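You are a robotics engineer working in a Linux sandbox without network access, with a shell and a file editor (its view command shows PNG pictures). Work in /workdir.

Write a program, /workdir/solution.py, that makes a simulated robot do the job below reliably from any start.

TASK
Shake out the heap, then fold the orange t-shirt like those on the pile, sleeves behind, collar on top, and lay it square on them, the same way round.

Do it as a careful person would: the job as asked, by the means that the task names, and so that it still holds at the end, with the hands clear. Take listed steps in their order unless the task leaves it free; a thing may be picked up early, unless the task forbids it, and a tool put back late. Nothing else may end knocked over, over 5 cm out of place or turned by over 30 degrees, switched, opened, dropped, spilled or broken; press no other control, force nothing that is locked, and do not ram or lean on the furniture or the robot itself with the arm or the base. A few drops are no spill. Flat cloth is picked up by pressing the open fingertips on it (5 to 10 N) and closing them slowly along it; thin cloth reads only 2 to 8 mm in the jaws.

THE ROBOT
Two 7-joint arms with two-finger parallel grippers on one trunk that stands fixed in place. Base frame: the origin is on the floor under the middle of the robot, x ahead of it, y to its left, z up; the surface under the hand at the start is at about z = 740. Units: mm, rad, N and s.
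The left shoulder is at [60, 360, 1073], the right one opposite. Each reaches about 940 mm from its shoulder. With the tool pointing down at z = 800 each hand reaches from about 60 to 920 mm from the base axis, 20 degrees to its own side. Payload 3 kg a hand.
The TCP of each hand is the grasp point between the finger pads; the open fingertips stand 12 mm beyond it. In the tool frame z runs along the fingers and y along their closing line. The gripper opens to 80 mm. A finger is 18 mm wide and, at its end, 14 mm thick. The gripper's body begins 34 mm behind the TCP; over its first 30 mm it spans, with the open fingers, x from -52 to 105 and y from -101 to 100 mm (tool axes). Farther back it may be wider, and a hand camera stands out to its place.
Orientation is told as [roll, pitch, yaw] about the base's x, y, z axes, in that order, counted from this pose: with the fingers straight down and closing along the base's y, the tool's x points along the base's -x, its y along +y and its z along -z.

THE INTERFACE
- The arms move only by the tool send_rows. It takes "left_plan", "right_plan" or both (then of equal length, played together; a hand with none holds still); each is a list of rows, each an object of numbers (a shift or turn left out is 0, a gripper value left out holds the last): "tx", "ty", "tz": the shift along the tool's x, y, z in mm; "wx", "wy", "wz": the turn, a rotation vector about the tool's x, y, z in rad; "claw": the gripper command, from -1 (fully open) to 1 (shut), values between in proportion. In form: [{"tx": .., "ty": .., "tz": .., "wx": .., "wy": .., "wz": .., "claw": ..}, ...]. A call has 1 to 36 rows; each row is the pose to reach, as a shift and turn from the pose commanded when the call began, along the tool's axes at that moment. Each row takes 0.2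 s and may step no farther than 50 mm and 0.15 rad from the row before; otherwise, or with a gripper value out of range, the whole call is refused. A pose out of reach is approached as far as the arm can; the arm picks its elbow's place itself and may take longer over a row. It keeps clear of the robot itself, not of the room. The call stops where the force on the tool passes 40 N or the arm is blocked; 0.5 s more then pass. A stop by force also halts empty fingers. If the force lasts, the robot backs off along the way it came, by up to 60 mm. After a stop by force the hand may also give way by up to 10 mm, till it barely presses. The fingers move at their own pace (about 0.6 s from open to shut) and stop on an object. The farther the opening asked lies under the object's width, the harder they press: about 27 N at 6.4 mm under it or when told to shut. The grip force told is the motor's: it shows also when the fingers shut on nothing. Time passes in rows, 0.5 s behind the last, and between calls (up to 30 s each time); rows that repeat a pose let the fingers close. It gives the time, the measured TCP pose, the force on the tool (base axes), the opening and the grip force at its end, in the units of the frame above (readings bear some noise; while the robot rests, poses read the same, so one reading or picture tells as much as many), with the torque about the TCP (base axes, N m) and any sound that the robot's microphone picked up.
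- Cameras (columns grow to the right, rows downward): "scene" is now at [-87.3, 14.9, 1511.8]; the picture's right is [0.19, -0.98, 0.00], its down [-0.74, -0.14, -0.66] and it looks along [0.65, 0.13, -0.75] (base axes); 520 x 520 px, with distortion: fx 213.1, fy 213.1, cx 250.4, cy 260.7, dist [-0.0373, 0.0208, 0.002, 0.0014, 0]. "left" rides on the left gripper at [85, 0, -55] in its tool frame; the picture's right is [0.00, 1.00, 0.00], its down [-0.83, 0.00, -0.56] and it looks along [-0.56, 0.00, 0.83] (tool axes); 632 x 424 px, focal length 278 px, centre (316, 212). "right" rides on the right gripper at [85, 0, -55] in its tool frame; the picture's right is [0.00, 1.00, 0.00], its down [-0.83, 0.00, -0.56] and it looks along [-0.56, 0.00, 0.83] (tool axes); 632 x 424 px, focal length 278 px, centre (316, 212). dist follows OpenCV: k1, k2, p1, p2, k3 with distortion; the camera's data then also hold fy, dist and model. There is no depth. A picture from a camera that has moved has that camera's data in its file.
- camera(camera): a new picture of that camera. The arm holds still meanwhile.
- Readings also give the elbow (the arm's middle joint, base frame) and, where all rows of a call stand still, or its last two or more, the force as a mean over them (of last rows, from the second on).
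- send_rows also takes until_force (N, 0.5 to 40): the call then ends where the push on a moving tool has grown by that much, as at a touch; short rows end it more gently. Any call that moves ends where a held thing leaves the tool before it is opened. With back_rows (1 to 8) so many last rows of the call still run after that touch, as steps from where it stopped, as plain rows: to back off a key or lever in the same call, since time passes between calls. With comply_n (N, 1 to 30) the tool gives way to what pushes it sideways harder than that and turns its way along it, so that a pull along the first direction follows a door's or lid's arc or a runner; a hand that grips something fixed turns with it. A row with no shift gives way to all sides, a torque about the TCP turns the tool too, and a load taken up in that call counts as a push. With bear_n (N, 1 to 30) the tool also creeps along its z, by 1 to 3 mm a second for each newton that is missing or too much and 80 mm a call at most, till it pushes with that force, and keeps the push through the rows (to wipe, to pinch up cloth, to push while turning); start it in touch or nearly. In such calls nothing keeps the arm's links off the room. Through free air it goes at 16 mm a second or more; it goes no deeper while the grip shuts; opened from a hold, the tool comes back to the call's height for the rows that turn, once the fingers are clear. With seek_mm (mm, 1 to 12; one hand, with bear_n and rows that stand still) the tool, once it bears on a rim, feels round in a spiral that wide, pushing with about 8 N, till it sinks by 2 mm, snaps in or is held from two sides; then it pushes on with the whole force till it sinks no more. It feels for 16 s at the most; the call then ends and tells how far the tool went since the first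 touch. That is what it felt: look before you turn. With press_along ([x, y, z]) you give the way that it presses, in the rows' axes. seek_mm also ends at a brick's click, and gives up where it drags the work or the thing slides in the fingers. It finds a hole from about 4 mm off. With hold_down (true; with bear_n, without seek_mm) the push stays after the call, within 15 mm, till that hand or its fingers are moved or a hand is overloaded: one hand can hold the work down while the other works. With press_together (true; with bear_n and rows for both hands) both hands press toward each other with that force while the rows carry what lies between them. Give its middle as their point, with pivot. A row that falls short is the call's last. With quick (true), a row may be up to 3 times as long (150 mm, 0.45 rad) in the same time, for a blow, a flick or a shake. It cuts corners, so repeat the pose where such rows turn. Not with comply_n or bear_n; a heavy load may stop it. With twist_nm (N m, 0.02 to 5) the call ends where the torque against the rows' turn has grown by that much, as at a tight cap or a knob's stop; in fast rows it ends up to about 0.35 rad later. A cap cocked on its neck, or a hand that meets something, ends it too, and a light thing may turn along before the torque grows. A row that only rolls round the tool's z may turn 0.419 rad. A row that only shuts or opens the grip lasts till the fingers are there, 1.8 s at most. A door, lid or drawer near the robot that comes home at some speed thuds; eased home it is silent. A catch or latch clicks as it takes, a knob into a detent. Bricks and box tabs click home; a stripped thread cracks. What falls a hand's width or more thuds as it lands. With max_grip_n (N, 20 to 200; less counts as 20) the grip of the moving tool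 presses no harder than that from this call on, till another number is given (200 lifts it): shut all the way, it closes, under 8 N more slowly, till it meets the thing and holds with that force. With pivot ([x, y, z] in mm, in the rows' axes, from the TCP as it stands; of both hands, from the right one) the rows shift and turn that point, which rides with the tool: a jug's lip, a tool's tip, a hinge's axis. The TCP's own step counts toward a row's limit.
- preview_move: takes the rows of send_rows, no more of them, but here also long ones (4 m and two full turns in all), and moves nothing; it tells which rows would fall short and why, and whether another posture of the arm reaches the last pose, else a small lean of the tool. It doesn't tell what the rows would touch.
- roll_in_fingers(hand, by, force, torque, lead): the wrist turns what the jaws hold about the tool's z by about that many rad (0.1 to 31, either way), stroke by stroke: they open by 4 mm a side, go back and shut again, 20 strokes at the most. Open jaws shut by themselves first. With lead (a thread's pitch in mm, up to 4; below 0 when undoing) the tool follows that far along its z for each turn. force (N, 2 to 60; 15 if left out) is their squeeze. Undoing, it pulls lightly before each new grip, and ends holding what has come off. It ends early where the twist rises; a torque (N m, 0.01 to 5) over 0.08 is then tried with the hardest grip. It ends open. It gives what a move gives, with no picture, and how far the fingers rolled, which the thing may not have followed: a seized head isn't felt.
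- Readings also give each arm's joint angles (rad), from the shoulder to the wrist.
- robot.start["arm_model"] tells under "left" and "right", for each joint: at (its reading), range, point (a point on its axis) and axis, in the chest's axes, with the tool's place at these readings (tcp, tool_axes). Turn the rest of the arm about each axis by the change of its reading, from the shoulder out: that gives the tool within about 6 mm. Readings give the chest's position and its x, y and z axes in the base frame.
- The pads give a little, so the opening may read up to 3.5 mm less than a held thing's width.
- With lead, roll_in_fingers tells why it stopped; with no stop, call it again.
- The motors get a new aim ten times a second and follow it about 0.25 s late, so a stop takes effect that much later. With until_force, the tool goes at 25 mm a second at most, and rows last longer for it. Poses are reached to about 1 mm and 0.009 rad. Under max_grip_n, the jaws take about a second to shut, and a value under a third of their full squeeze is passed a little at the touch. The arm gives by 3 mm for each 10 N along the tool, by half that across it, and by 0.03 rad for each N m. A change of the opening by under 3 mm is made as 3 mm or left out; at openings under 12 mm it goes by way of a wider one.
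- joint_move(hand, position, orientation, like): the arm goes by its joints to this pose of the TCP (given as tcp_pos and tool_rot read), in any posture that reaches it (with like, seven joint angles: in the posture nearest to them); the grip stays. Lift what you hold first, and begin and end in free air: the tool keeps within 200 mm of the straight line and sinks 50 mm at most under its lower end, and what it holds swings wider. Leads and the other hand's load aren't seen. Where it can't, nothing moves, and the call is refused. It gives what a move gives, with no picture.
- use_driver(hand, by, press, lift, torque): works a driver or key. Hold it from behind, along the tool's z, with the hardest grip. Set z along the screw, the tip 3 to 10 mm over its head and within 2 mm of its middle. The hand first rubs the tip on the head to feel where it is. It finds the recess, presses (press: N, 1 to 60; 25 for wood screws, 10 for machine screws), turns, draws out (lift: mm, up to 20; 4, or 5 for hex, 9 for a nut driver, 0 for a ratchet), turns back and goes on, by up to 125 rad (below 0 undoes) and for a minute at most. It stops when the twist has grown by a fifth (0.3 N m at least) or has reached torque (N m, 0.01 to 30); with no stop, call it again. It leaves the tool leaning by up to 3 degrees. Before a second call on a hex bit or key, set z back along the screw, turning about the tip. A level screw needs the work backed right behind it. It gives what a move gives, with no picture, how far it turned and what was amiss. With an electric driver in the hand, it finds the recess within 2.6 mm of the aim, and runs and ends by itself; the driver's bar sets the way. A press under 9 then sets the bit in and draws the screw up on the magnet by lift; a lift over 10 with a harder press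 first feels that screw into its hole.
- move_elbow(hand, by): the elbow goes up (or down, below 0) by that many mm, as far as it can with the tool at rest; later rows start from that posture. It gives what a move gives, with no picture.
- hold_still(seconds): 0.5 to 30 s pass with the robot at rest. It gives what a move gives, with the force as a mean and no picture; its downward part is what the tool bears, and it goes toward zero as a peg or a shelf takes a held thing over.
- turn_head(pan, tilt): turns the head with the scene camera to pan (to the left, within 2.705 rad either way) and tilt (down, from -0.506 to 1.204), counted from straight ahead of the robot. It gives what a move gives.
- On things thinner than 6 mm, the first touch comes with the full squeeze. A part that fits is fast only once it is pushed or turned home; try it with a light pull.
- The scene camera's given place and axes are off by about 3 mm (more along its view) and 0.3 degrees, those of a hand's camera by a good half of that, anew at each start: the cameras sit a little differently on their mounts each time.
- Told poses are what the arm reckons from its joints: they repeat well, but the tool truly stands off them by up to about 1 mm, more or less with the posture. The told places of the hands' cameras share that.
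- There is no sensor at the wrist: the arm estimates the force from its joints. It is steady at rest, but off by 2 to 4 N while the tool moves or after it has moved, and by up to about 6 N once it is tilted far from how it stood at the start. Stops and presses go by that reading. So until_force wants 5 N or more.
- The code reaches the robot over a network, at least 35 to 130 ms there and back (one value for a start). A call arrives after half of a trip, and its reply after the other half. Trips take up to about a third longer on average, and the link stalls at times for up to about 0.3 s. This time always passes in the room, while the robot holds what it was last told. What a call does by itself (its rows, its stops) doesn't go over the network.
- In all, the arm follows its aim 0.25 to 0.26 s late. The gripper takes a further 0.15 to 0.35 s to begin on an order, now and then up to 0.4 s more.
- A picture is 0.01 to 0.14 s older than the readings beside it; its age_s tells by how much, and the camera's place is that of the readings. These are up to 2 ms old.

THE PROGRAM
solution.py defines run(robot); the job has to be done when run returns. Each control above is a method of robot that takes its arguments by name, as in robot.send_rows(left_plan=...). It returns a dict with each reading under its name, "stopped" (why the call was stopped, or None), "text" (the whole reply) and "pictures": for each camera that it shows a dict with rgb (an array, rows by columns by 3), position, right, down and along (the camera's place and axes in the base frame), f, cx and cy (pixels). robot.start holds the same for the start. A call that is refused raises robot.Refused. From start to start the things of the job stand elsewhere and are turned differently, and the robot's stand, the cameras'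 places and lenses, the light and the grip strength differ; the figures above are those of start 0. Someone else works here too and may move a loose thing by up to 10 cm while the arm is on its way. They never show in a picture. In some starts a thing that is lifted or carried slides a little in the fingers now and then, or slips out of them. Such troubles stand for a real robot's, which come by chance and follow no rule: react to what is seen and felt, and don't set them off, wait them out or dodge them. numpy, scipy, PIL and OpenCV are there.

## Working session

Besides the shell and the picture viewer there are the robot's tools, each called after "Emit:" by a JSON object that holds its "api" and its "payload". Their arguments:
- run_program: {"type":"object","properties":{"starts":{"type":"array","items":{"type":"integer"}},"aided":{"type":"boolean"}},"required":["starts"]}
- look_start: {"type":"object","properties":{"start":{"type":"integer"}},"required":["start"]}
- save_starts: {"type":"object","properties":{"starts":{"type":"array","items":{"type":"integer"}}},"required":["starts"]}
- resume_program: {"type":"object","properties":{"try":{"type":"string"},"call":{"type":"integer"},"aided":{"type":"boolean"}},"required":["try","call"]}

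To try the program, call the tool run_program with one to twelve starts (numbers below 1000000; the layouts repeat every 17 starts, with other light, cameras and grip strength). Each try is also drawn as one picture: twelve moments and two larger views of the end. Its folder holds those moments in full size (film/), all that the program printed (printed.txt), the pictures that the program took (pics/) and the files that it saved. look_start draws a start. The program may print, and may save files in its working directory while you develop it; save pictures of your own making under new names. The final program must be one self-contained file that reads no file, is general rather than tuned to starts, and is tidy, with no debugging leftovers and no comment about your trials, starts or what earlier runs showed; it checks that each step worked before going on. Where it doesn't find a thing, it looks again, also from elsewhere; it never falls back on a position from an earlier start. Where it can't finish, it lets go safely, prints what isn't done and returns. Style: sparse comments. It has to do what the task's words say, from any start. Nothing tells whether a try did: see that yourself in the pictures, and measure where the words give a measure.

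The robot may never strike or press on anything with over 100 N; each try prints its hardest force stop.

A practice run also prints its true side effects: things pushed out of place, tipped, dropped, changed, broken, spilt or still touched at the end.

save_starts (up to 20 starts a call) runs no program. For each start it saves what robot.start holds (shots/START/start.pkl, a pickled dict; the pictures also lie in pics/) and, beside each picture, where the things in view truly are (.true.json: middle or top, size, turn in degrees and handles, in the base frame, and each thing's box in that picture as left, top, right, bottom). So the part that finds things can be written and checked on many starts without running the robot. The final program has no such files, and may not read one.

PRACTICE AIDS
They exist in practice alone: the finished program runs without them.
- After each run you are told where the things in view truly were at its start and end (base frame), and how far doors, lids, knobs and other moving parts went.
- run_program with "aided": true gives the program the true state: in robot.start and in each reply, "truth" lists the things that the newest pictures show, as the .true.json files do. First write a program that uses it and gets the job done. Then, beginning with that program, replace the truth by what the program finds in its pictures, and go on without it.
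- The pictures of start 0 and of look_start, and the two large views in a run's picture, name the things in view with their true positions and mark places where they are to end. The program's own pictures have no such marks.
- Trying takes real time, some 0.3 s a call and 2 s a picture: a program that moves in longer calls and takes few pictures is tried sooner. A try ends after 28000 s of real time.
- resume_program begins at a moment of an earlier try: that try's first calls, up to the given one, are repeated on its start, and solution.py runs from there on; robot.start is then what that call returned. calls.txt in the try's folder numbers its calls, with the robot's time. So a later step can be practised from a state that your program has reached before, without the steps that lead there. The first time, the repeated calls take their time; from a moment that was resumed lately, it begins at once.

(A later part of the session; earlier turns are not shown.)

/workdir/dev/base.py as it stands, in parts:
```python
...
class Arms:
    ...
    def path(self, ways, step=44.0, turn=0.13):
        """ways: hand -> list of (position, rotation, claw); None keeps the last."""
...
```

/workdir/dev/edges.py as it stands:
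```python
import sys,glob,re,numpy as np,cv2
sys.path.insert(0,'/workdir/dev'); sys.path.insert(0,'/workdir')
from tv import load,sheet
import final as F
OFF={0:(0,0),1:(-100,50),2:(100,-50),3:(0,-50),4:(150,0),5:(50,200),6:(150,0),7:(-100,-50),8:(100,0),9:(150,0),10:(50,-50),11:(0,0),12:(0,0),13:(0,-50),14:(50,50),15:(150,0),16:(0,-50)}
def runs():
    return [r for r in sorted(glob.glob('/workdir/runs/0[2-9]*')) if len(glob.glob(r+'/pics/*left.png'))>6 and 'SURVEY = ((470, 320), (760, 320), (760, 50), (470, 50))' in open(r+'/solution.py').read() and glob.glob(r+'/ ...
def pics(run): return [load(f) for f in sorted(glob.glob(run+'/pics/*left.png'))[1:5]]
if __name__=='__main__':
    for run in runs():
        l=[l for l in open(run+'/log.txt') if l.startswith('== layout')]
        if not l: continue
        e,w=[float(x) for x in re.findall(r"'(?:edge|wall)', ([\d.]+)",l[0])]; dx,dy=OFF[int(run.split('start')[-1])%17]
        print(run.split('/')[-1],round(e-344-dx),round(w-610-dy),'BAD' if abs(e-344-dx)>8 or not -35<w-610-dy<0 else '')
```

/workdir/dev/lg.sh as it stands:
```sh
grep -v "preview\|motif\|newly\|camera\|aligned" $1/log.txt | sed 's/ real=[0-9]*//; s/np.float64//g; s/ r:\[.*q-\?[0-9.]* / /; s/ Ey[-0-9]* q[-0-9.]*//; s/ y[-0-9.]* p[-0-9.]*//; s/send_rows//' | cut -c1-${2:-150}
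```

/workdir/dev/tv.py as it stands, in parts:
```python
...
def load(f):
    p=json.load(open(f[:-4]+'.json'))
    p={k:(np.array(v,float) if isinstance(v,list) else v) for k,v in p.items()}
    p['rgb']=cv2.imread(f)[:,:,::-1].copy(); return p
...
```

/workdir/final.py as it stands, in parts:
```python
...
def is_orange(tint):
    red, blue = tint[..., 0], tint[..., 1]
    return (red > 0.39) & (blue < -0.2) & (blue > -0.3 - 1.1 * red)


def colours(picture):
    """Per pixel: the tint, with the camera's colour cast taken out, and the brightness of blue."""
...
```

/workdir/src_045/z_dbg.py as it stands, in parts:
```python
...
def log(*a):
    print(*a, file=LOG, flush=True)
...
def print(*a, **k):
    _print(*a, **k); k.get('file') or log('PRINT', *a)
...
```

```bash
cd /workdir; cat src/b_vision.py; grep -n "layout" runs/048_start260/log.txt; sed -e 's/real=[0-9]* //' runs/048_start259/log.txt | sed -n '/^71 camera/,$p' | cut -c1-220
```

```text
# ---------------------------------------------------------------- seeing

CELL = 2.0
CORNER = np.array([150.0, -650.0])
GRID = CORNER + CELL * np.stack(np.mgrid[:550, :800], -1)
ORANGE = np.array([0.56, -0.5])  # log(red / green), log(blue / green)


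def sample(layer, points):
    index = np.rint((np.asarray(points) - CORNER) / CELL).astype(int)
    return layer[np.clip(index[..., 0], 0, layer.shape[0] - 1), np.clip(index[..., 1], 0, layer.shape[1] - 1)]


def disc(radius):
    size = 2 * round(radius / CELL) + 1
    return cv2.getStructuringElement(cv2.MORPH_ELLIPSE, (size, size))


def morph(mask, operation, radius):
    return cv2.morphologyEx(mask.astype(np.uint8), operation, disc(radius)) > 0


def blobs(mask, least_area):
    labels, count = ndimage.label(mask)
    areas = np.bincount(labels.ravel(), minlength=count + 1)[1:] * CELL ** 2
    return [labels == k + 1 for k in np.argsort(-areas) if areas[k] >= least_area]


def hull_mask(points):
    cells = np.rint((points - CORNER) / CELL).astype(np.int32)[:, ::-1]
    return cv2.fillConvexPoly(np.zeros(GRID.shape[:2], np.uint8), cv2.convexHull(cells.copy()), 1) > 0


def distance_from(mask):
    """Distance from a region, negative inside it."""
    outside, inside = (cv2.distanceTransform(m.astype(np.uint8), cv2.DIST_L2, 5) for m in (~mask, mask))
    return CELL * (outside - inside)


def is_orange(tint):
    red, blue = tint[..., 0], tint[..., 1]
    return (red > 0.39) & (blue < -0.2) & (blue > -0.3 - 1.1 * red)


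def colours(picture):
    """Per pixel: the tint, with the camera's colour cast taken out, and the brightness of blue."""
    rgb = cv2.GaussianBlur(picture["rgb"].astype(np.float32), (0, 0), 0.8)
    level = np.log(rgb + 3)
    tint = level[..., [0, 2]] - level[..., [1]]
    cloth = is_orange(tint)
    if cloth.sum() > 500:
        tint -= np.clip(np.median(tint[cloth], 0) - ORANGE, -0.13, 0.13)
    return np.dstack([tint, rgb[..., 2]])


def newly_covered(before, after):
    """The pixels of a fixed camera that showed bare table and now show cloth."""
    old = colours(before)
    bare = old[..., 0] - old[..., 1] < -0.22
    return int(ndimage.binary_opening(bare & is_orange(colours(after)), np.ones((2, 2))).sum())


class View:
    """A hand camera's picture, seen from above on a level plane at height z."""

    def __init__(self, picture, z, opened=True):
        self.picture, self.z = picture, z
        self.eye = np.asarray(picture["position"], float)
        rays = np.dstack([GRID, np.full(GRID.shape[:2], z)]) - self.eye
        depth = np.maximum(rays @ picture["along"], 1e-3)
        a, b = rays @ picture["right"] / depth, rays @ picture["down"] / depth
        column, row = picture["cx"] + picture["f"] * a, picture["cy"] + picture["f"] * b
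        rows, columns = picture["rgb"].shape[:2]
        fingers = (b > 0.25) & (np.abs(a) > 0.32) & (np.abs(a) < 0.32 + 1.2 * b) & opened
        self.seen = (column > 1) & (column < columns - 2) & (row > 1) & (row < rows - 2) & ~fingers
        layers = cv2.remap(colours(picture), column.astype(np.float32), row.astype(np.float32), cv2.INTER_LINEAR)
        self.tint, self.blue = layers[..., :2], layers[..., 2]
        self.warmth = self.tint[..., 0] - self.tint[..., 1]
        sure = morph(self.seen & is_orange(self.tint), cv2.MORPH_OPEN, 2)
        self.cloth = sure | (morph(sure, cv2.MORPH_DILATE, 4) & self.seen & (self.warmth > 0.35))
        self.filled = ndimage.binary_fill_holes(self.cloth)

    def cast(self, points, z):
        """Where points at height z appear on this view's plane."""
        return self.eye[:2] + (points - self.eye[:2]) * (self.eye[2] - self.z) / (self.eye[2] - z)

    def pale(self):
        if not self.cloth.any():
            return self.cloth
        return self.seen & (self.blue > 2.0 * np.median(self.blue[self.cloth])) & (self.warmth > -0.2) & ~self.cloth

    def motifs(self):
        """Frames of the pale prints that lie wholly on orange cloth; u is across the print's longer side."""
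        found = []
        for blob in blobs(morph(self.pale() & self.filled, cv2.MORPH_CLOSE, 8), 3000):
            points = GRID[blob]
            spread, axes = np.linalg.eigh(np.cov(points.T))
            if spread[1] < 50 ** 2 and 1.3 < spread[1] / spread[0] < 8:
                found.append(Frame(points.mean(0), heading(axes[:, 0])))
        return found

    def table(self, probe):
        """The surface that has the colour prevailing in the probe region."""
        bare = self.seen & ~self.filled
        if not (bare & probe).any():
            return np.zeros_like(bare)
        usual = np.median(self.tint[bare & probe], 0)
        alike = np.linalg.norm(cv2.GaussianBlur(self.tint.copy(), (0, 0), 1.5) - usual, axis=-1) < 0.19
        return morph(bare & alike, cv2.MORPH_OPEN, 6)


def table_border(views, axis, sign, start):
    """Where the table top ends, going along a base axis: at a straight step to a warmer colour, or out of sight."""
    warmth = np.ma.array([view.warmth for view in views], mask=[~view.seen | view.filled for view in views])
    lines = np.moveaxis(warmth, axis + 1, 0).reshape(warmth.shape[axis + 1], -1)
    places = CORNER[axis] + CELL * np.arange(len(lines))
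    steps = sign * (lines[8:] - lines[:-8])
    rise = np.ma.median(steps, 1).filled(0) * (steps.count(1) > 100) * (sign * (places[4:-4] - start) > 0)
    if rise.max() < 0.12:
        return sign * float(np.max(sign * places[lines.count(1) > 100]))
    return float(np.median(places[4:-4][rise > 0.7 * rise.max()]))


def nearest(frames, point, limit):
    close = [frame for frame in frames if np.linalg.norm(frame.origin - point) < limit]
    return min(close, key=lambda frame: np.linalg.norm(frame.origin - point), default=None)


def extents(points, stations, half=4.0):
    """Least and greatest v of local points in bands around the stations on u; nan where there are none."""
    out = np.full((len(stations), 2), np.nan)
    for k, u in enumerate(stations):
        band = points[np.abs(points[:, 0] - u) <= half, 1]
        if len(band):
            out[k] = band.min() - CELL / 2, band.max() + CELL / 2
    return out[:, 0], out[:, 1]


class Pile(NamedTuple):
    """The stack of folded shirts; the frame is at its middle and u points to the collar."""
    frame: Frame
    width: float
    length: float
    top: float
    motif: float

    def corners(self, margin=0.0):
        u, v = self.length / 2 + margin, self.width / 2 + margin
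        return self.frame.at(np.array([u, u, -u, -u]), np.array([v, -v, -v, v]))

    def silhouette(self, view, margin):
        return hull_mask(np.vstack([view.cast(self.corners(margin), z) for z in (TABLE, self.top)]))


def folded_shirt(picture, motif, top):
    """The folded shirt round a print, from a picture taken above it; None if there is no such shape."""
    rim = View(picture, top - 16)
    blob = next((b for b in blobs(rim.filled, 15000) if sample(b, motif.origin)), None)
    if blob is None:
        return None
    steps = np.arange(0.0, 220.0)

    def reach(u, v, du, dv):
        inside = sample(blob, motif.at(np.asarray(u)[..., None] + du * steps, np.asarray(v)[..., None] + dv * steps))
        return np.where(inside.all(-1), steps[-1], inside.argmin(-1))

    lanes = np.linspace(-60, 60, 13)
    ahead, behind = reach(0.0, lanes, 1, 0), reach(0.0, lanes, -1, 0)
    if np.median(behind) > np.median(ahead):
        return folded_shirt(picture, motif._replace(angle=wrap(motif.angle + math.pi)), top)
    front, back = np.percentile(ahead, 85) + 4, np.median(behind)
    left, right = (np.percentile(reach(np.linspace(-40, 100, 15), 0.0, 0, s), 40) for s in (1, -1))
    width, length = min(left + right, 2 * min(left, right) + 10) + 4, front + back
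    if not (0.45 * BODY < width < 0.75 * BODY and 0.4 * LENGTH < length < 0.65 * LENGTH):
        return None
    return Pile(Frame(motif.at((front - back) / 2), motif.angle), width, length, top, (back - front) / 2)


def height_by_parallax(first, second):
    """The height of a point, from (view, place on its plane) in two views."""
    (a, p), (b, q) = first, second
    slope_a, slope_b = (p - a.eye[:2]) / (a.z - a.eye[2]), (q - b.eye[:2]) / (b.z - b.eye[2])
    gap = (p - slope_a * a.z) - (q - slope_b * b.z)
    return float(-gap @ (slope_a - slope_b) / np.sum((slope_a - slope_b) ** 2))


class Shape:
    """The outline of the loose shirt."""

    def __init__(self, mask, view):
        self.mask = mask
        self.points = GRID[mask & ~morph(mask, cv2.MORPH_ERODE, 2)]
        self.centre = GRID[mask].mean(0)
        self.printed = (view.pale() & mask).sum() * CELL ** 2 > 1200
        hull = cv2.convexHull(self.points.astype(np.float32))
        self.tips = cv2.approxPolyDP(hull, 5, True)[:, 0].astype(float)

    def inset(self, tip, depth):
        """The point about that deep in the cloth behind a tip."""
        cloth = GRID[self.mask]
        near = cloth[np.linalg.norm(cloth - tip, axis=1) < 1.6 * depth].mean(0)
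        return tip + depth * (near - tip) / np.linalg.norm(near - tip)

    def edge(self, frame, lanes):
        """How far the cloth reaches along u, in lanes that lie to the left of the frame's u axis by that much."""
        return extents(frame.local(self.points)[:, ::-1], lanes)[1]

    def hems(self):
        """Frames at the straight edges of the body's width between square corners, the best first; u points out."""
        found = []
        for angle in np.radians(np.arange(-180, 180, 2)):
            frame = Frame(self.centre, angle)
            frame = Frame(frame.at(frame.local(self.points)[:, 0].max()), angle)
            reach = self.sides(frame, [-40, -65, -90, -115])
            width, middle = np.mean(reach[1] + reach[-1]), np.mean(reach[1] - reach[-1]) / 2
            if not 0.82 * BODY < width < 1.08 * BODY:
                continue
            edge = self.edge(frame, middle + np.linspace(-0.42, 0.42, 10) * width)
            flaws = np.abs(np.r_[edge - np.median(edge), reach[1] - middle - width / 2, reach[-1] + middle - width / 2])
            if np.all(flaws < 20):
                found.append((flaws.mean() + 0.1 * abs(width - BODY), Frame(frame.at(np.median(edge), middle), angle)))
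        return [frame for _, frame in sorted(found, key=lambda hem: hem[0])]

    def corners(self, frame, inset):
        """The points that far inside the two corners of the edge at the frame."""
        lanes = [s * (reach[0] - inset) for s, reach in self.sides(frame, [-35]).items()]
        return frame.at(self.edge(frame, lanes) - inset, lanes)

    def sides(self, frame, stations):
        """How far the cloth reaches to the left (key 1) and to the right (key -1) of the frame's u axis."""
        low, high = extents(frame.local(self.points), stations)
        return {1: high, -1: -low}

    def ends(self, frame):
        """Least and greatest u near the frame's axis."""
        low, high = extents(frame.local(self.points)[:, ::-1], np.linspace(-65, 65, 11))
        if np.isnan(high).sum() > 5:
            raise Setback("the shirt is not where it was left")
        return np.nanpercentile(low, 15), np.nanmedian(high)

    def aligned(self, frame, depth, side=0, half=0.0):
        """The frame, set on the end that u points to and on the middle line of the cloth behind it.

        With a side, that line is taken to run the given half widths from this side's edge.
        """
        stations = np.linspace(-25, -depth, 12)
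        frame = Frame(frame.at(0.0, frame.local(self.centre)[1]), frame.angle)
        for _ in range(3):
            frame = Frame(frame.at(self.ends(frame)[1]), frame.angle)
            reach = self.sides(frame, stations)
            line = side * (reach[side] - half) if side else (reach[1] - reach[-1]) / 2
            good = np.isfinite(line)
            if good.sum() < 7:
                raise Setback("the shirt has lost its shape")
            slope, offset = np.polyfit(stations[good], line[good], 1)
            frame = Frame(frame.at(0.0, offset), frame.angle + math.atan(slope))
        return frame

75:== layout (([752, 170], 0.0), 'edge', 395.0, 'wall', 784.0)
90:== layout (([752, 170], 0.0), 'edge', 395.0, 'wall', 784.0)
71 camera left own [[837, 171, 742], [822, -29, 766], [483, 9, 757], [510, 243, 754]] neck [475, 13, 676] open 0.65 top 767.0
72 camera scene own [[837, 171, 742], [822, -29, 766], [483, 9, 757], [510, 243, 754]] neck [475, 13, 676] open 0.65 top 767.0
== aligned (([832, 13], np.float64(-0.021)), 'ends', [-368, 0], {1: [160, 159, 161, 160, 160, 160, 159, 159, 160, 160, 160, 201, 209, 218, 226, 233, 213, 1, 0, 0], -1: [87, 83, 83, 86, 86, 87, 87, 89, 88, 88, 89, 89, 89,
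== aligned (([832, 13], np.float64(-0.021)), 'ends', [-368, 0], {1: [160, 159, 161, 160, 160, 160, 159, 159, 160, 160, 160, 201, 209, 218, 226, 233, 213, 1, 0, 0], -1: [87, 83, 83, 86, 86, 87, 87, 89, 88, 88, 89, 89, 89,
   preview {'l': [-0.02, 0.0], 'r': [-0.02, -0.15]} every row is in reach
== choose {'left': ([808, 165], [-0.02, 0.0], 19), 'right': ([531, 212], [-0.02, -0.15], 112)}
73 send_rows  t=150.6 l:[807, 162, 849] y-0.02 p0.00 w31.7 g0 Fz2 Ey364 q0.9 r:[534, 210, 847] y-0.02 p-0.15 w32.5 g0 Fz0 Ey-161 q0.3 
74 camera scene own [[837, 171, 742], [822, -29, 766], [483, 9, 757], [510, 243, 754]] neck [475, 13, 676] open 0.65 top 767.0
== newly_covered 0
75 send_rows  t=152.6 l:[808, 166, 790] y-0.02 p0.00 w31.7 g0 Fz3 Ey359 q0.8 r:[531, 213, 790] y-0.02 p-0.15 w32.5 g0 Fz1 Ey-148 q0.3 
76 send_rows {'until_force': 9.0} t=155.1 l:[808, 166, 760] y-0.03 p0.00 w31.7 g0 Fz3 Ey353 q0.8 r:[531, 212, 760] y-0.02 p-0.15 w32.5 g0 Fz0 Ey-143 q0.2 
77 send_rows {'bear_n': 7.0} t=156.3 l:[808, 166, 757] y-0.03 p0.00 w31.7 g0 Fz2 Ey352 q0.8 r:[532, 213, 756] y-0.02 p-0.15 w32.5 g0 Fz7 Ey-142 q0.2 
78 send_rows {'bear_n': 7.0, 'max_grip_n': 60} t=158.0 l:[808, 152, 755] y-0.02 p-0.00 w2.3 g21 Fz7 Ey341 q0.8 r:[531, 199, 756] y-0.02 p-0.15 w4.7 g2 Fz7 Ey-148 q0.2 
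79 send_rows {'bear_n': 7.0} t=159.2 l:[808, 152, 755] y-0.02 p-0.00 w2.3 g21 Fz7 Ey341 q0.8 r:[531, 199, 756] y-0.02 p-0.15 w4.7 g2 Fz7 Ey-148 q0.2 
80 send_rows  t=160.7 l:[806, 134, 792] y-0.03 p0.00 w2.3 g21 Fz3 Ey335 q0.8 r:[530, 170, 809] y-0.02 p-0.15 w2.6 g21 Fz-1 Ey-172 q0.3 
81 send_rows  t=162.8 l:[803, 46, 766] y-0.01 p-0.07 w2.3 g21 Fz2 Ey272 q0.8 r:[522, 23, 784] y-0.03 p-0.15 w2.6 g21 Fz1 Ey-230 q0.2 
82 send_rows  t=164.0 l:[804, 46, 766] y-0.01 p-0.07 w28.3 g0 Fz3 Ey271 q0.8 r:[522, 23, 784] y-0.03 p-0.15 w27.6 g0 Fz1 Ey-230 q0.2 
83 send_rows  t=165.2 l:[803, 17, 849] y-0.02 p-0.07 w28.3 g0 Fz1 Ey250 q0.8 r:[521, -7, 850] y-0.03 p-0.15 w27.6 g0 Fz-2 Ey-263 q0.3 
84 send_rows  t=166.9 l:[803, 17, 941] y-0.02 p-0.07 w80.1 g0 Fz2 Ey244 q0.8 r:[521, -213, 940] y-0.02 p-0.15 w79.8 g0 Fz-1 Ey-335 q0.2 
85 send_rows  t=170.6 l:[555, 232, 1032] y-0.01 p-0.03 w80.1 g0 Fz2 Ey478 q1.8 r:[459, -310, 1049] y-0.01 p-0.04 w79.8 g0 Fz1 Ey-349 q0.1 stopped in row 10 (left hand): the arm was blocked (forearm on something outside);
PRINT starting over: stopped in row 10 (left hand): the arm was blocked (forearm on something outside); the commanded pose is now the measured one
>> let_go
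86 send_rows  t=171.7 l:[555, 232, 1032] y-0.01 p-0.03 w45.0 g0 Fz2 Ey478 q1.8 r:[459, -310, 1049] y-0.01 p-0.04 w45.0 g0 Fz1 Ey-349 q0.1 
87 move_elbow {'hand': 'left', 'by': 200} t=172.9 l:[555, 232, 1032] y-0.01 p-0.03 w45.0 g0 Fz3 Ey408 q1.9 r:[459, -310, 1049] y-0.01 p-0.04 w45.0 g0 Fz1 Ey-349 q0.1 
88 send_rows  t=173.7 l:[555, 232, 1032] y-0.01 p-0.03 w45.0 g0 Fz3 Ey408 q1.9 r:[459, -310, 1049] y-0.01 p-0.04 w45.0 g0 Fz1 Ey-349 q0.1 
89 send_rows  t=174.4 l:[555, 232, 1032] y-0.01 p-0.03 w45.0 g0 Fz3 Ey408 q1.9 r:[459, -310, 1049] y-0.01 p-0.04 w45.0 g0 Fz1 Ey-349 q0.1 
90 send_rows  t=175.8 l:[555, 232, 1032] y-0.01 p-0.03 w80.1 g0 Fz3 Ey408 q1.9 r:[459, -310, 1049] y-0.01 p-0.04 w79.8 g0 Fz1 Ey-349 q0.1 
91 send_rows  t=178.4 l:[500, 275, 1049] y-0.03 p-0.02 w80.1 g0 Fz3 Ey477 q2.2 r:[446, -330, 1071] y0.01 p-0.02 w79.8 g0 Fz-1 Ey-351 q0.1 stopped in row 3 (left hand): the arm was blocked (forearm on something outside); 
PRINT setback stopped in row 3 (left hand): the arm was blocked (forearm on something outside); the commanded pose is now the measured one
```

```bash
cd /workdir; ls runs/048_start260/pics | grep png | tr '\n' ' '; cat dev/edges2.py
```

```text
000_left.png 000_right.png 000_scene.png 002_left.png 005_left.png 007_left.png 009_left.png 012_left.png 014_left.png 017_left.png 019_left.png 022_left.png 024_left.png 027_left.png 029_left.png 032_left.png 034_left.png 036_left.png 039_left.png 041_left.png 044_left.png 046_left.png 048_left.png 051_left.png 053_left.png 055_left.png 058_left.png 060_left.png 063_left.png 065_left.png 066_scene.png 070_scene.png 092_left.png 094_left.png 097_left.png 099_left.png 101_left.png 104_left.png 106_left.png 108_left.png 110_left.png 112_left.png 115_left.png 117_left.png 119_left.png 121_left.png 124_left.png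 126_left.png 128_left.png 130_left.png 133_left.png 135_left.png 137_left.png 139_left.png 142_left.png 144_left.png 146_left.png 147_scene.png import sys,glob,re,numpy as np,cv2
sys.path.insert(0,'/workdir/dev'); sys.path.insert(0,'/workdir')
import edges as E
F=E.F
from multiprocessing import Pool
def one(run):
    views=[F.View(p,744) for p in E.pics(run)]
    room=F.Room(); room.find_edges(views)
    for v in views: room.note(v)
    dx,dy=E.OFF[int(run.split('start')[-1])%17]
    l=[l for l in open(run+'/log.txt') if l.startswith('== layout')]
    old=[float(x) for x in re.findall(r"'(?:edge|wall)', ([\d.]+)",l[0])] if l else [0,0]
    im=np.ascontiguousarray((room.free*255).astype(np.uint8)[::-1,::-1][::4,::4]); im=np.dstack([im]*3); cv2.putText(im,run[14:],(2,10),0,0.35,(255,255,0))
    return (run[14:],dx,round(room.edge-344-dx),round(room.wall-610-dy),'old',round(old[0]-344-dx),round(old[1]-610-dy)),im
if __name__=='__main__':
    with Pool(2) as p: R=p.map(one,E.runs())
    for r,_ in R: print(*r)
    E.sheet([i for _,i in R],9,'/workdir/v/out.png')
```

```bash
cd /workdir; python3 - <<'E'
import cv2,numpy as np
ims=[cv2.imread(f'runs/048_start260/pics/{n}_left.png') for n in ('002','005','014','029','092','108')]
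cv2.imwrite('v/out.png',np.vstack([np.hstack(ims[:2]),np.hstack(ims[2:4]),np.hstack(ims[4:])]))
E
sed -e 's/real=[0-9]* //' runs/048_start259/log.txt | sed -n '/^55 camera/,/^71 camera/p' | cut -c1-200 | grep -v "^=="; cat dev/edges.py | head -30
```

```text
55 camera left own [[829, 176, 742], [826, -120, 742], [489, -163, 737], [509, 243, 754]] neck [477, 16, 674] open 0.83 top 764.0
56 camera scene own [[829, 176, 742], [826, -120, 742], [489, -163, 737], [509, 243, 754]] neck [477, 16, 674] open 0.83 top 764.0
>> fold_sides
   preview {'r': [-0.01, -0.15], 'l': [-0.01, -0.3]} every row is in reach
57 send_rows  t=122.2 l:[523, -158, 850] y-0.01 p-0.30 w31.7 g0 Fz2 Ey177 q0.1 r:[803, -136, 851] y-0.01 p-0.15 w32.0 g0 Fz1 Ey-293 q0.2 
58 camera scene own [[829, 176, 742], [826, -120, 742], [489, -163, 737], [509, 243, 754]] neck [477, 16, 674] open 0.83 top 764.0
59 send_rows  t=123.6 l:[525, -158, 790] y-0.01 p-0.30 w31.7 g0 Fz1 Ey158 q0.1 r:[802, -136, 790] y-0.01 p-0.15 w32.0 g0 Fz1 Ey-288 q0.1 
60 send_rows {'until_force': 9.0} t=125.4 l:[524, -159, 760] y-0.01 p-0.30 w31.7 g0 Fz4 Ey149 q0.1 r:[803, -138, 761] y-0.01 p-0.15 w32.0 g0 Fz1 Ey-286 q0.1 
61 send_rows {'bear_n': 7.0} t=126.6 l:[525, -158, 758] y-0.01 p-0.30 w31.7 g0 Fz6 Ey149 q0.1 r:[804, -137, 757] y-0.01 p-0.16 w31.7 g0 Fz3 Ey-286 q0.1 
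62 send_rows {'bear_n': 7.0, 'max_grip_n': 60} t=128.3 l:[526, -144, 758] y-0.01 p-0.30 w3.9 g21 Fz8 Ey154 q0.1 r:[806, -123, 757] y-0.01 p-0.16 w3.9 g2 Fz8 Ey-279 q0.1 
63 send_rows {'bear_n': 7.0} t=129.5 l:[526, -144, 758] y-0.01 p-0.30 w3.9 g21 Fz8 Ey154 q0.1 r:[805, -123, 757] y-0.01 p-0.16 w3.9 g2 Fz7 Ey-279 q0.1 
64 send_rows  t=130.9 l:[524, -123, 800] y-0.01 p-0.30 w3.9 g21 Fz1 Ey175 q0.1 r:[802, -107, 789] y-0.00 p-0.14 w2.3 g21 Fz0 Ey-273 q0.1 
65 send_rows  t=133.3 l:[523, -2, 771] y-0.00 p-0.30 w3.9 g21 Fz2 Ey206 q-0.1 r:[802, -18, 767] y-0.01 p-0.15 w2.3 g21 Fz2 Ey-228 q0.1 
66 send_rows  t=134.5 l:[523, -2, 772] y-0.00 p-0.30 w27.8 g0 Fz2 Ey206 q-0.1 r:[802, -18, 767] y-0.01 p-0.15 w28.3 g0 Fz0 Ey-228 q0.1 
67 send_rows  t=135.7 l:[522, 28, 849] y-0.00 p-0.30 w27.8 g0 Fz2 Ey254 q0.0 r:[802, 11, 849] y-0.01 p-0.15 w28.3 g0 Fz-1 Ey-216 q0.1 
68 send_rows  t=137.4 l:[523, 241, 940] y-0.00 p-0.30 w80.1 g0 Fz2 Ey346 q-0.0 r:[802, 11, 941] y-0.01 p-0.15 w79.6 g0 Fz0 Ey-217 q0.1 
69 send_rows  t=141.4 l:[481, 300, 1059] y-0.00 p-0.00 w80.1 g0 Fz1 Ey377 q-0.1 r:[441, -340, 1081] y0.00 p0.00 w79.6 g0 Fz0 Ey-358 q0.0 
70 send_rows  t=144.3 l:[622, 31, 1189] y0.00 p0.20 w80.1 g0 Fz2 Ey261 q0.1 r:[439, -339, 1080] y0.00 p0.00 w79.6 g0 Fz-0 Ey-358 q0.0 
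71 camera left own [[837, 171, 742], [822, -29, 766], [483, 9, 757], [510, 243, 754]] neck [475, 13, 676] open 0.65 top 767.0
import sys,glob,re,numpy as np,cv2
sys.path.insert(0,'/workdir/dev'); sys.path.insert(0,'/workdir')
from tv import load,sheet
import final as F
OFF={0:(0,0),1:(-100,50),2:(100,-50),3:(0,-50),4:(150,0),5:(50,200),6:(150,0),7:(-100,-50),8:(100,0),9:(150,0),10:(50,-50),11:(0,0),12:(0,0),13:(0,-50),14:(50,50),15:(150,0),16:(0,-50)}
def runs():
    return [r for r in sorted(glob.glob('/workdir/runs/0[2-9]*')) if len(glob.glob(r+'/pics/*left.png'))>6 and 'SURVEY = ((470, 320), (760, 320), (760, 50), (470, 50))' in open(r+'/solution.py').read() and glob.glob(r+'/pics/002_left.png')]
def pics(run): return [load(f) for f in sorted(glob.glob(run+'/pics/*left.png'))[1:5]]
if __name__=='__main__':
    for run in runs():
        l=[l for l in open(run+'/log.txt') if l.startswith('== layout')]
        if not l: continue
        e,w=[float(x) for x in re.findall(r"'(?:edge|wall)', ([\d.]+)",l[0])]; dx,dy=OFF[int(run.split('start')[-1])%17]
        print(run.split('/')[-1],round(e-344-dx),round(w-610-dy),'BAD' if abs(e-344-dx)>8 or not -35<w-610-dy<0 else '')
```

View /workdir/v/out.png

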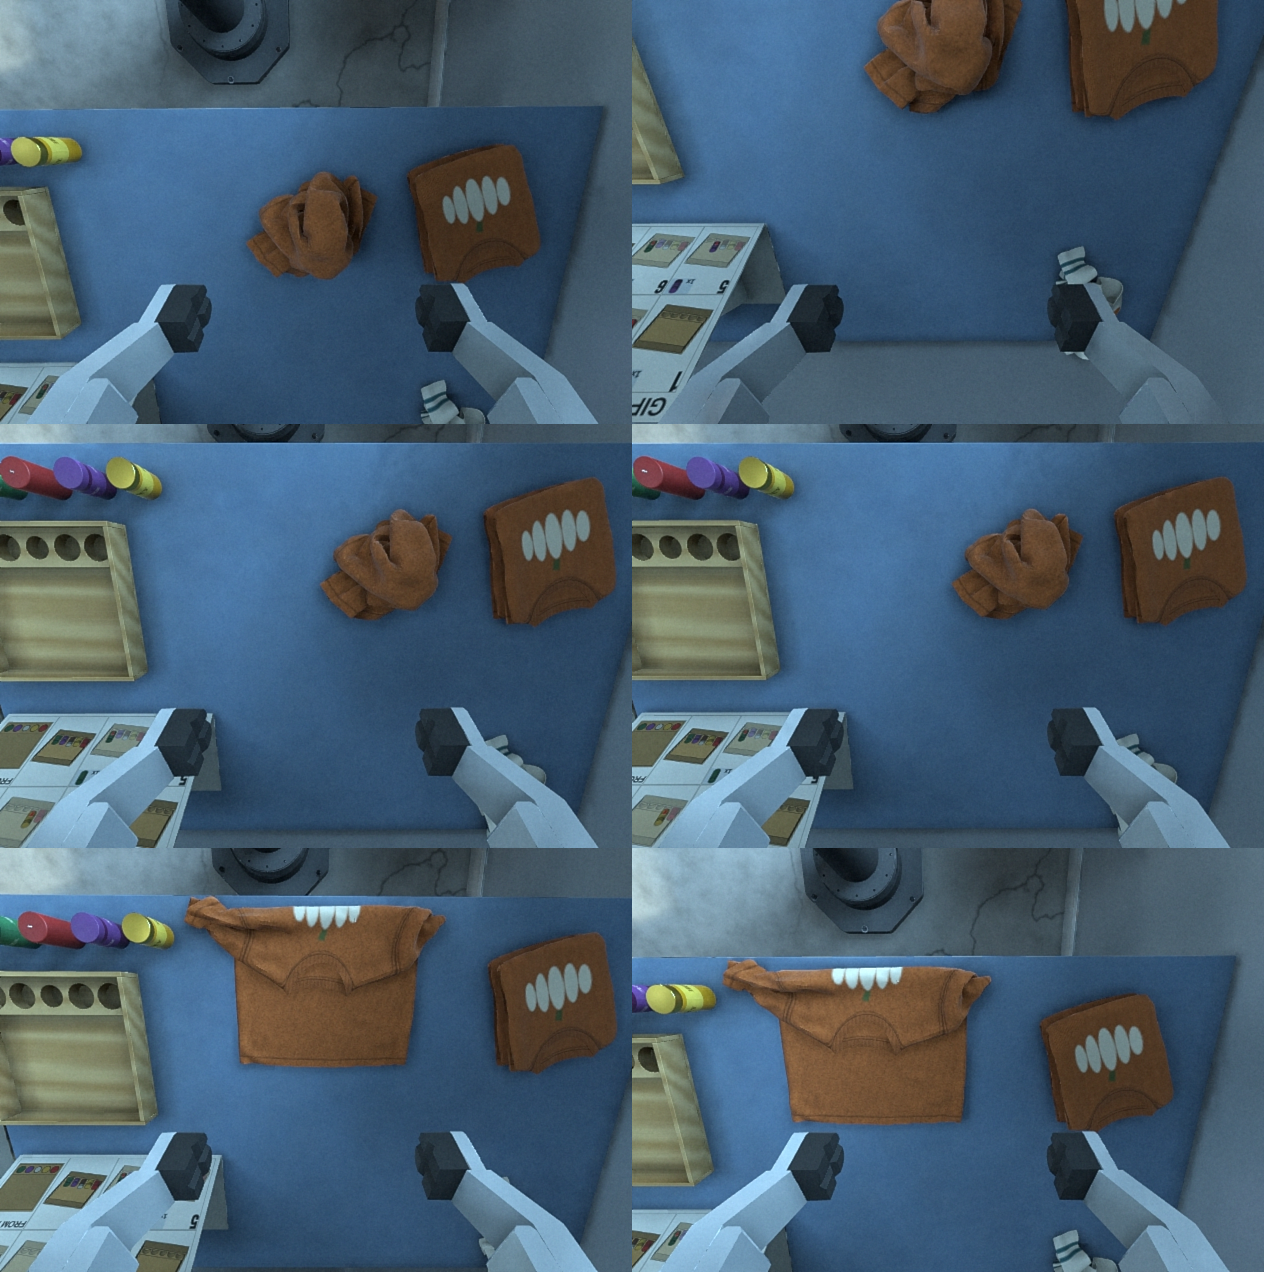

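```bash
cd /workdir; cat > dev/tints.py <<'E'
import sys,glob,numpy as np,cv2
sys.path.insert(0,'/workdir/dev'); sys.path.insert(0,'/workdir')
from tv import load
import final as F
from multiprocessing import Pool
def tint(p):
    rgb=cv2.GaussianBlur(p['rgb'].astype(np.float32),(0,0),0.8); l=np.log(rgb+3); return l[...,[0,2]]-l[...,[1]],rgb
def one(f):
    p=load(f); t,rgb=tint(p); w=t[...,0]-t[...,1]
    m=(t[...,0]>0.22)&(w>0.4)&(t[...,1]>-0.3-1.3*t[...,0])
    m=cv2.erode(m.astype(np.uint8),np.ones((9,9)))>0
    if m.sum()<300: return None
    tb=np.median(t[(w<-0.2)],0) if (w<-0.2).any() else np.zeros(2)
    return f,np.median(t[m],0),F.is_orange(t)[m].mean(),F.is_orange(F.colours(p))[m].mean(),tb,np.median(rgb[m],0)
if __name__=='__main__':
    fs=sorted(glob.glob('/workdir/runs/*/pics/000_left.png')+glob.glob('/workdir/runs/*/pics/002_left.png')+glob.glob('/workdir/shots/*/pics/000_left.png'))
    with Pool(2) as P: R=[r for r in P.map(one,fs) if r]
    R.sort(key=lambda r:r[1][0]-r[1][1])
    print(len(R))
    for r in R[:16]+R[-8:]: print(r[0][9:],np.round(r[1],2),'%.2f %.2f'%r[2:4],np.round(r[4],2),r[5].round())
    T=np.array([r[1] for r in R]); print(T.mean(0),T.std(0),T.min(0),T.max(0))
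E
python3 dev/tints.py; python3 - <<'E'
import sys; sys.path.insert(0,'/workdir/dev')
import tints as T, numpy as np
for n in ('002','014','029','063','092','108','119'):
    r=T.one(f'/workdir/runs/048_start260/pics/{n}_left.png'); print(n,np.round(r[1],2),r[2:4],r[4],r[5])
E
```

```text
303
runs/048_start260/pics/000_left.png [ 0.32 -0.37] 0.04 0.98 [-0.27  0.16] [79. 57. 39.]
runs/048_start260/pics/002_left.png [ 0.33 -0.4 ] 0.03 0.99 [-0.37  0.25] [69. 49. 31.]
shots/133/pics/000_left.png [ 0.5  -0.39] 0.99 1.00 [-0.25  0.27] [141.  84.  58.]
shots/116/pics/000_left.png [ 0.46 -0.44] 0.97 1.00 [-0.29  0.25] [111.  70.  46.]
runs/023_start25/pics/000_left.png [ 0.52 -0.39] 0.97 1.00 [-0.24  0.28] [112.  66.  43.]
runs/032_start57/pics/002_left.png [ 0.47 -0.44] 0.99 1.00 [-0.29  0.25] [121.  74.  47.]
runs/032_start57/pics/000_left.png [ 0.47 -0.44] 0.97 1.00 [-0.3   0.26] [107.  65.  41.]
runs/044_start236/pics/000_left.png [ 0.5  -0.42] 1.00 1.00 [-0.25  0.25] [138.  83.  53.]
shots/106/pics/000_left.png [ 0.52 -0.4 ] 0.99 1.00 [-0.24  0.27] [115.  68.  44.]
runs/044_start236/pics/002_left.png [ 0.51 -0.43] 1.00 1.00 [-0.25  0.24] [142.  84.  54.]
runs/032_start60/pics/002_left.png [ 0.49 -0.46] 1.00 1.00 [-0.27  0.24] [116.  70.  44.]
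runs/041_start172/pics/002_left.png [ 0.53 -0.42] 0.99 1.00 [-0.24  0.26] [144.  84.  54.]
runs/042_start172/pics/002_left.png [ 0.53 -0.42] 0.99 1.00 [-0.24  0.26] [144.  84.  54.]
runs/023_start25/pics/002_left.png [ 0.53 -0.42] 0.99 1.00 [-0.1   0.18] [109.  63.  40.]
runs/024_start31/pics/000_left.png [ 0.53 -0.43] 1.00 1.00 [-0.23  0.26] [119.  70.  46.]
runs/032_start60/pics/000_left.png [ 0.5  -0.46] 0.99 1.00 [-0.27  0.24] [106.  64.  40.]
shots/130/pics/000_left.png [ 0.64 -0.59] 1.00 1.00 [-0.13  0.15] [129.  67.  35.]
runs/027_start35/pics/000_left.png [ 0.61 -0.63] 1.00 1.00 [-0.17  0.13] [103.  55.  28.]
runs/048_start280/pics/000_left.png [ 0.65 -0.59] 0.99 0.99 [-0.12  0.14] [136.  68.  37.]
shots/113/pics/000_left.png [ 0.62 -0.62] 1.00 1.00 [-0.18  0.15] [97. 51. 26.]
runs/048_start255/pics/000_left.png [ 0.62 -0.64] 1.00 0.99 [-0.16  0.12] [127.  67.  34.]
runs/027_start35/pics/002_left.png [ 0.62 -0.65] 1.00 0.99 [-0.17  0.13] [104.  54.  26.]
shots/121/pics/000_left.png [ 0.68 -0.59] 1.00 1.00 [-0.08  0.13] [149.  74.  39.]
runs/048_start280/pics/002_left.png [ 0.66 -0.62] 1.00 0.99 [-0.11  0.14] [112.  56.  29.]
[ 0.56434214 -0.5145449 ] [0.03858999 0.04900275] [ 0.31970978 -0.6518086 ] [ 0.6835942 -0.3745191]
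002 [ 0.33 -0.4 ] (np.float64(0.028812260536398467), np.float64(0.9910344827586207)) [-0.373788   0.2516439] [69.37465  48.911804 31.482515]
014 [ 0.32 -0.38] (np.float64(0.016056263269639066), np.float64(0.016056263269639066)) [-0.4435041   0.31002498] [79.21364 56.39155 37.74692]
029 [ 0.33 -0.38] (np.float64(0.020780435654149405), np.float64(0.020780435654149405)) [-0.44538784  0.31085992] [76.219185 54.261055 36.2707  ]
063 [ 0.34 -0.42] (np.float64(0.05987672439095979), np.float64(0.9637511006750807)) [-0.4262197   0.29874086] [72.30887  50.590622 31.729084]
092 [ 0.33 -0.4 ] (np.float64(0.005083292503674669), np.float64(0.005083292503674669)) [-0.43532562  0.30353212] [101.89876   72.19883   47.338593]
108 [ 0.32 -0.39] (np.float64(0.001070259380508688), np.float64(0.001070259380508688)) [-0.29405892  0.17783499] [108.063934  77.19624   51.080868]
119 [ 0.33 -0.41] (np.float64(0.005355290022425277), np.float64(0.005355290022425277)) [-0.42142963  0.29196596] [98.59491  69.95656  45.425907]
```

```bash
cd /workdir; cat > dev/tints2.py <<'E'
import sys,glob,numpy as np,cv2
sys.path.insert(0,'/workdir/dev'); sys.path.insert(0,'/workdir')
from tints import *
def one(f):
    p=load(f); t,rgb=tint(p); w=t[...,0]-t[...,1]
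    m=(t[...,0]>0.25)&(w>0.55)&(t[...,1]>-0.3-1.1*t[...,0])&(t[...,1]<-0.2)
    m=cv2.erode(m.astype(np.uint8),np.ones((5,5)))>0
    if m.sum()<300: return None
    cool=np.median(t[w<np.percentile(w,10)],0)
    return f,np.median(t[m],0),cool
if __name__=='__main__':
  for cam in ('left','scene'):
    fs=sorted(glob.glob(f'/workdir/runs/04[1-8]*/pics/*{cam}.png'))[::(5 if cam=='left' else 4)]+sorted(glob.glob(f'/workdir/shots/*/pics/000_{cam}.png'))
    with Pool(2) as P: R=[r for r in P.map(one,fs) if r]
    C=np.array([r[1] for r in R]); T=np.array([r[2] for r in R]); D=C-T
    print(cam,len(R),'cloth',C.mean(0),C.std(0),C.min(0),C.max(0)); print('table',T.mean(0),T.std(0)); print('diff',D.mean(0),D.std(0),D.min(0),D.max(0))
    for k in np.argsort(-np.abs(D-D.mean(0)).max(1))[:8]: print(R[k][0][9:],C[k].round(2),T[k].round(2),D[k].round(2))
E
python3 dev/tints2.py
```

```text
left 323 cloth [ 0.56013083 -0.5226789 ] [0.05240184 0.05051213] [ 0.32602835 -0.6500931 ] [ 0.68305945 -0.38629985]
table [-0.22503865  0.21349269] [0.05720828 0.04113291]
diff [ 0.7851698  -0.73617154] [0.01456706 0.02371528] [ 0.7423754 -0.818408 ] [ 0.8563776  -0.66936207]
runs/044_start227/pics/002_left.png [ 0.58 -0.57] [-0.26  0.25] [ 0.84 -0.82]
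runs/044_start226/pics/043_left.png [ 0.56 -0.55] [-0.3   0.26] [ 0.86 -0.81]
runs/044_start227/pics/014_left.png [ 0.58 -0.56] [-0.26  0.25] [ 0.83 -0.81]
runs/043_start218/pics/200_left.png [ 0.53 -0.43] [-0.23  0.24] [ 0.76 -0.67]
runs/044_start227/pics/110_left.png [ 0.59 -0.56] [-0.26  0.24] [ 0.84 -0.8 ]
runs/048_start280/pics/188_left.png [ 0.67 -0.65] [-0.13  0.15] [ 0.8 -0.8]
runs/047_start248/pics/194_left.png [ 0.49 -0.44] [-0.29  0.23] [ 0.78 -0.67]
shots/127/pics/000_left.png [ 0.55 -0.46] [-0.21  0.22] [ 0.76 -0.67]
scene 392 cloth [ 0.5593063 -0.5046228] [0.04604893 0.04707662] [ 0.33516002 -0.676098  ] [ 0.6787782  -0.38554192]
table [-0.14951444  0.16091892] [0.05912722 0.04824266]
diff [ 0.70882076 -0.6655419 ] [0.06860693 0.04516116] [ 0.31655622 -0.7982048 ] [ 0.81776977 -0.5338118 ]
runs/041_start170/pics/090_scene.png [ 0.35 -0.45] [0.04 0.08] [ 0.32 -0.53]
runs/041_start170/pics/132_scene.png [ 0.36 -0.46] [0.02 0.09] [ 0.34 -0.55]
runs/048_start280/pics/000_scene.png [ 0.34 -0.47] [-0.06  0.11] [ 0.39 -0.58]
runs/044_start227/pics/191_scene.png [ 0.34 -0.48] [-0.06  0.11] [ 0.4  -0.59]
runs/041_start170/pics/000_scene.png [ 0.35 -0.44] [-0.07  0.14] [ 0.42 -0.58]
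runs/045_start245/pics/162_scene.png [ 0.38 -0.45] [-0.06  0.14] [ 0.44 -0.59]
runs/048_start280/pics/136_scene.png [ 0.4 -0.5] [-0.05  0.11] [ 0.44 -0.61]
shots/4/pics/000_scene.png [ 0.38 -0.52] [-0.1   0.11] [ 0.48 -0.64]
```

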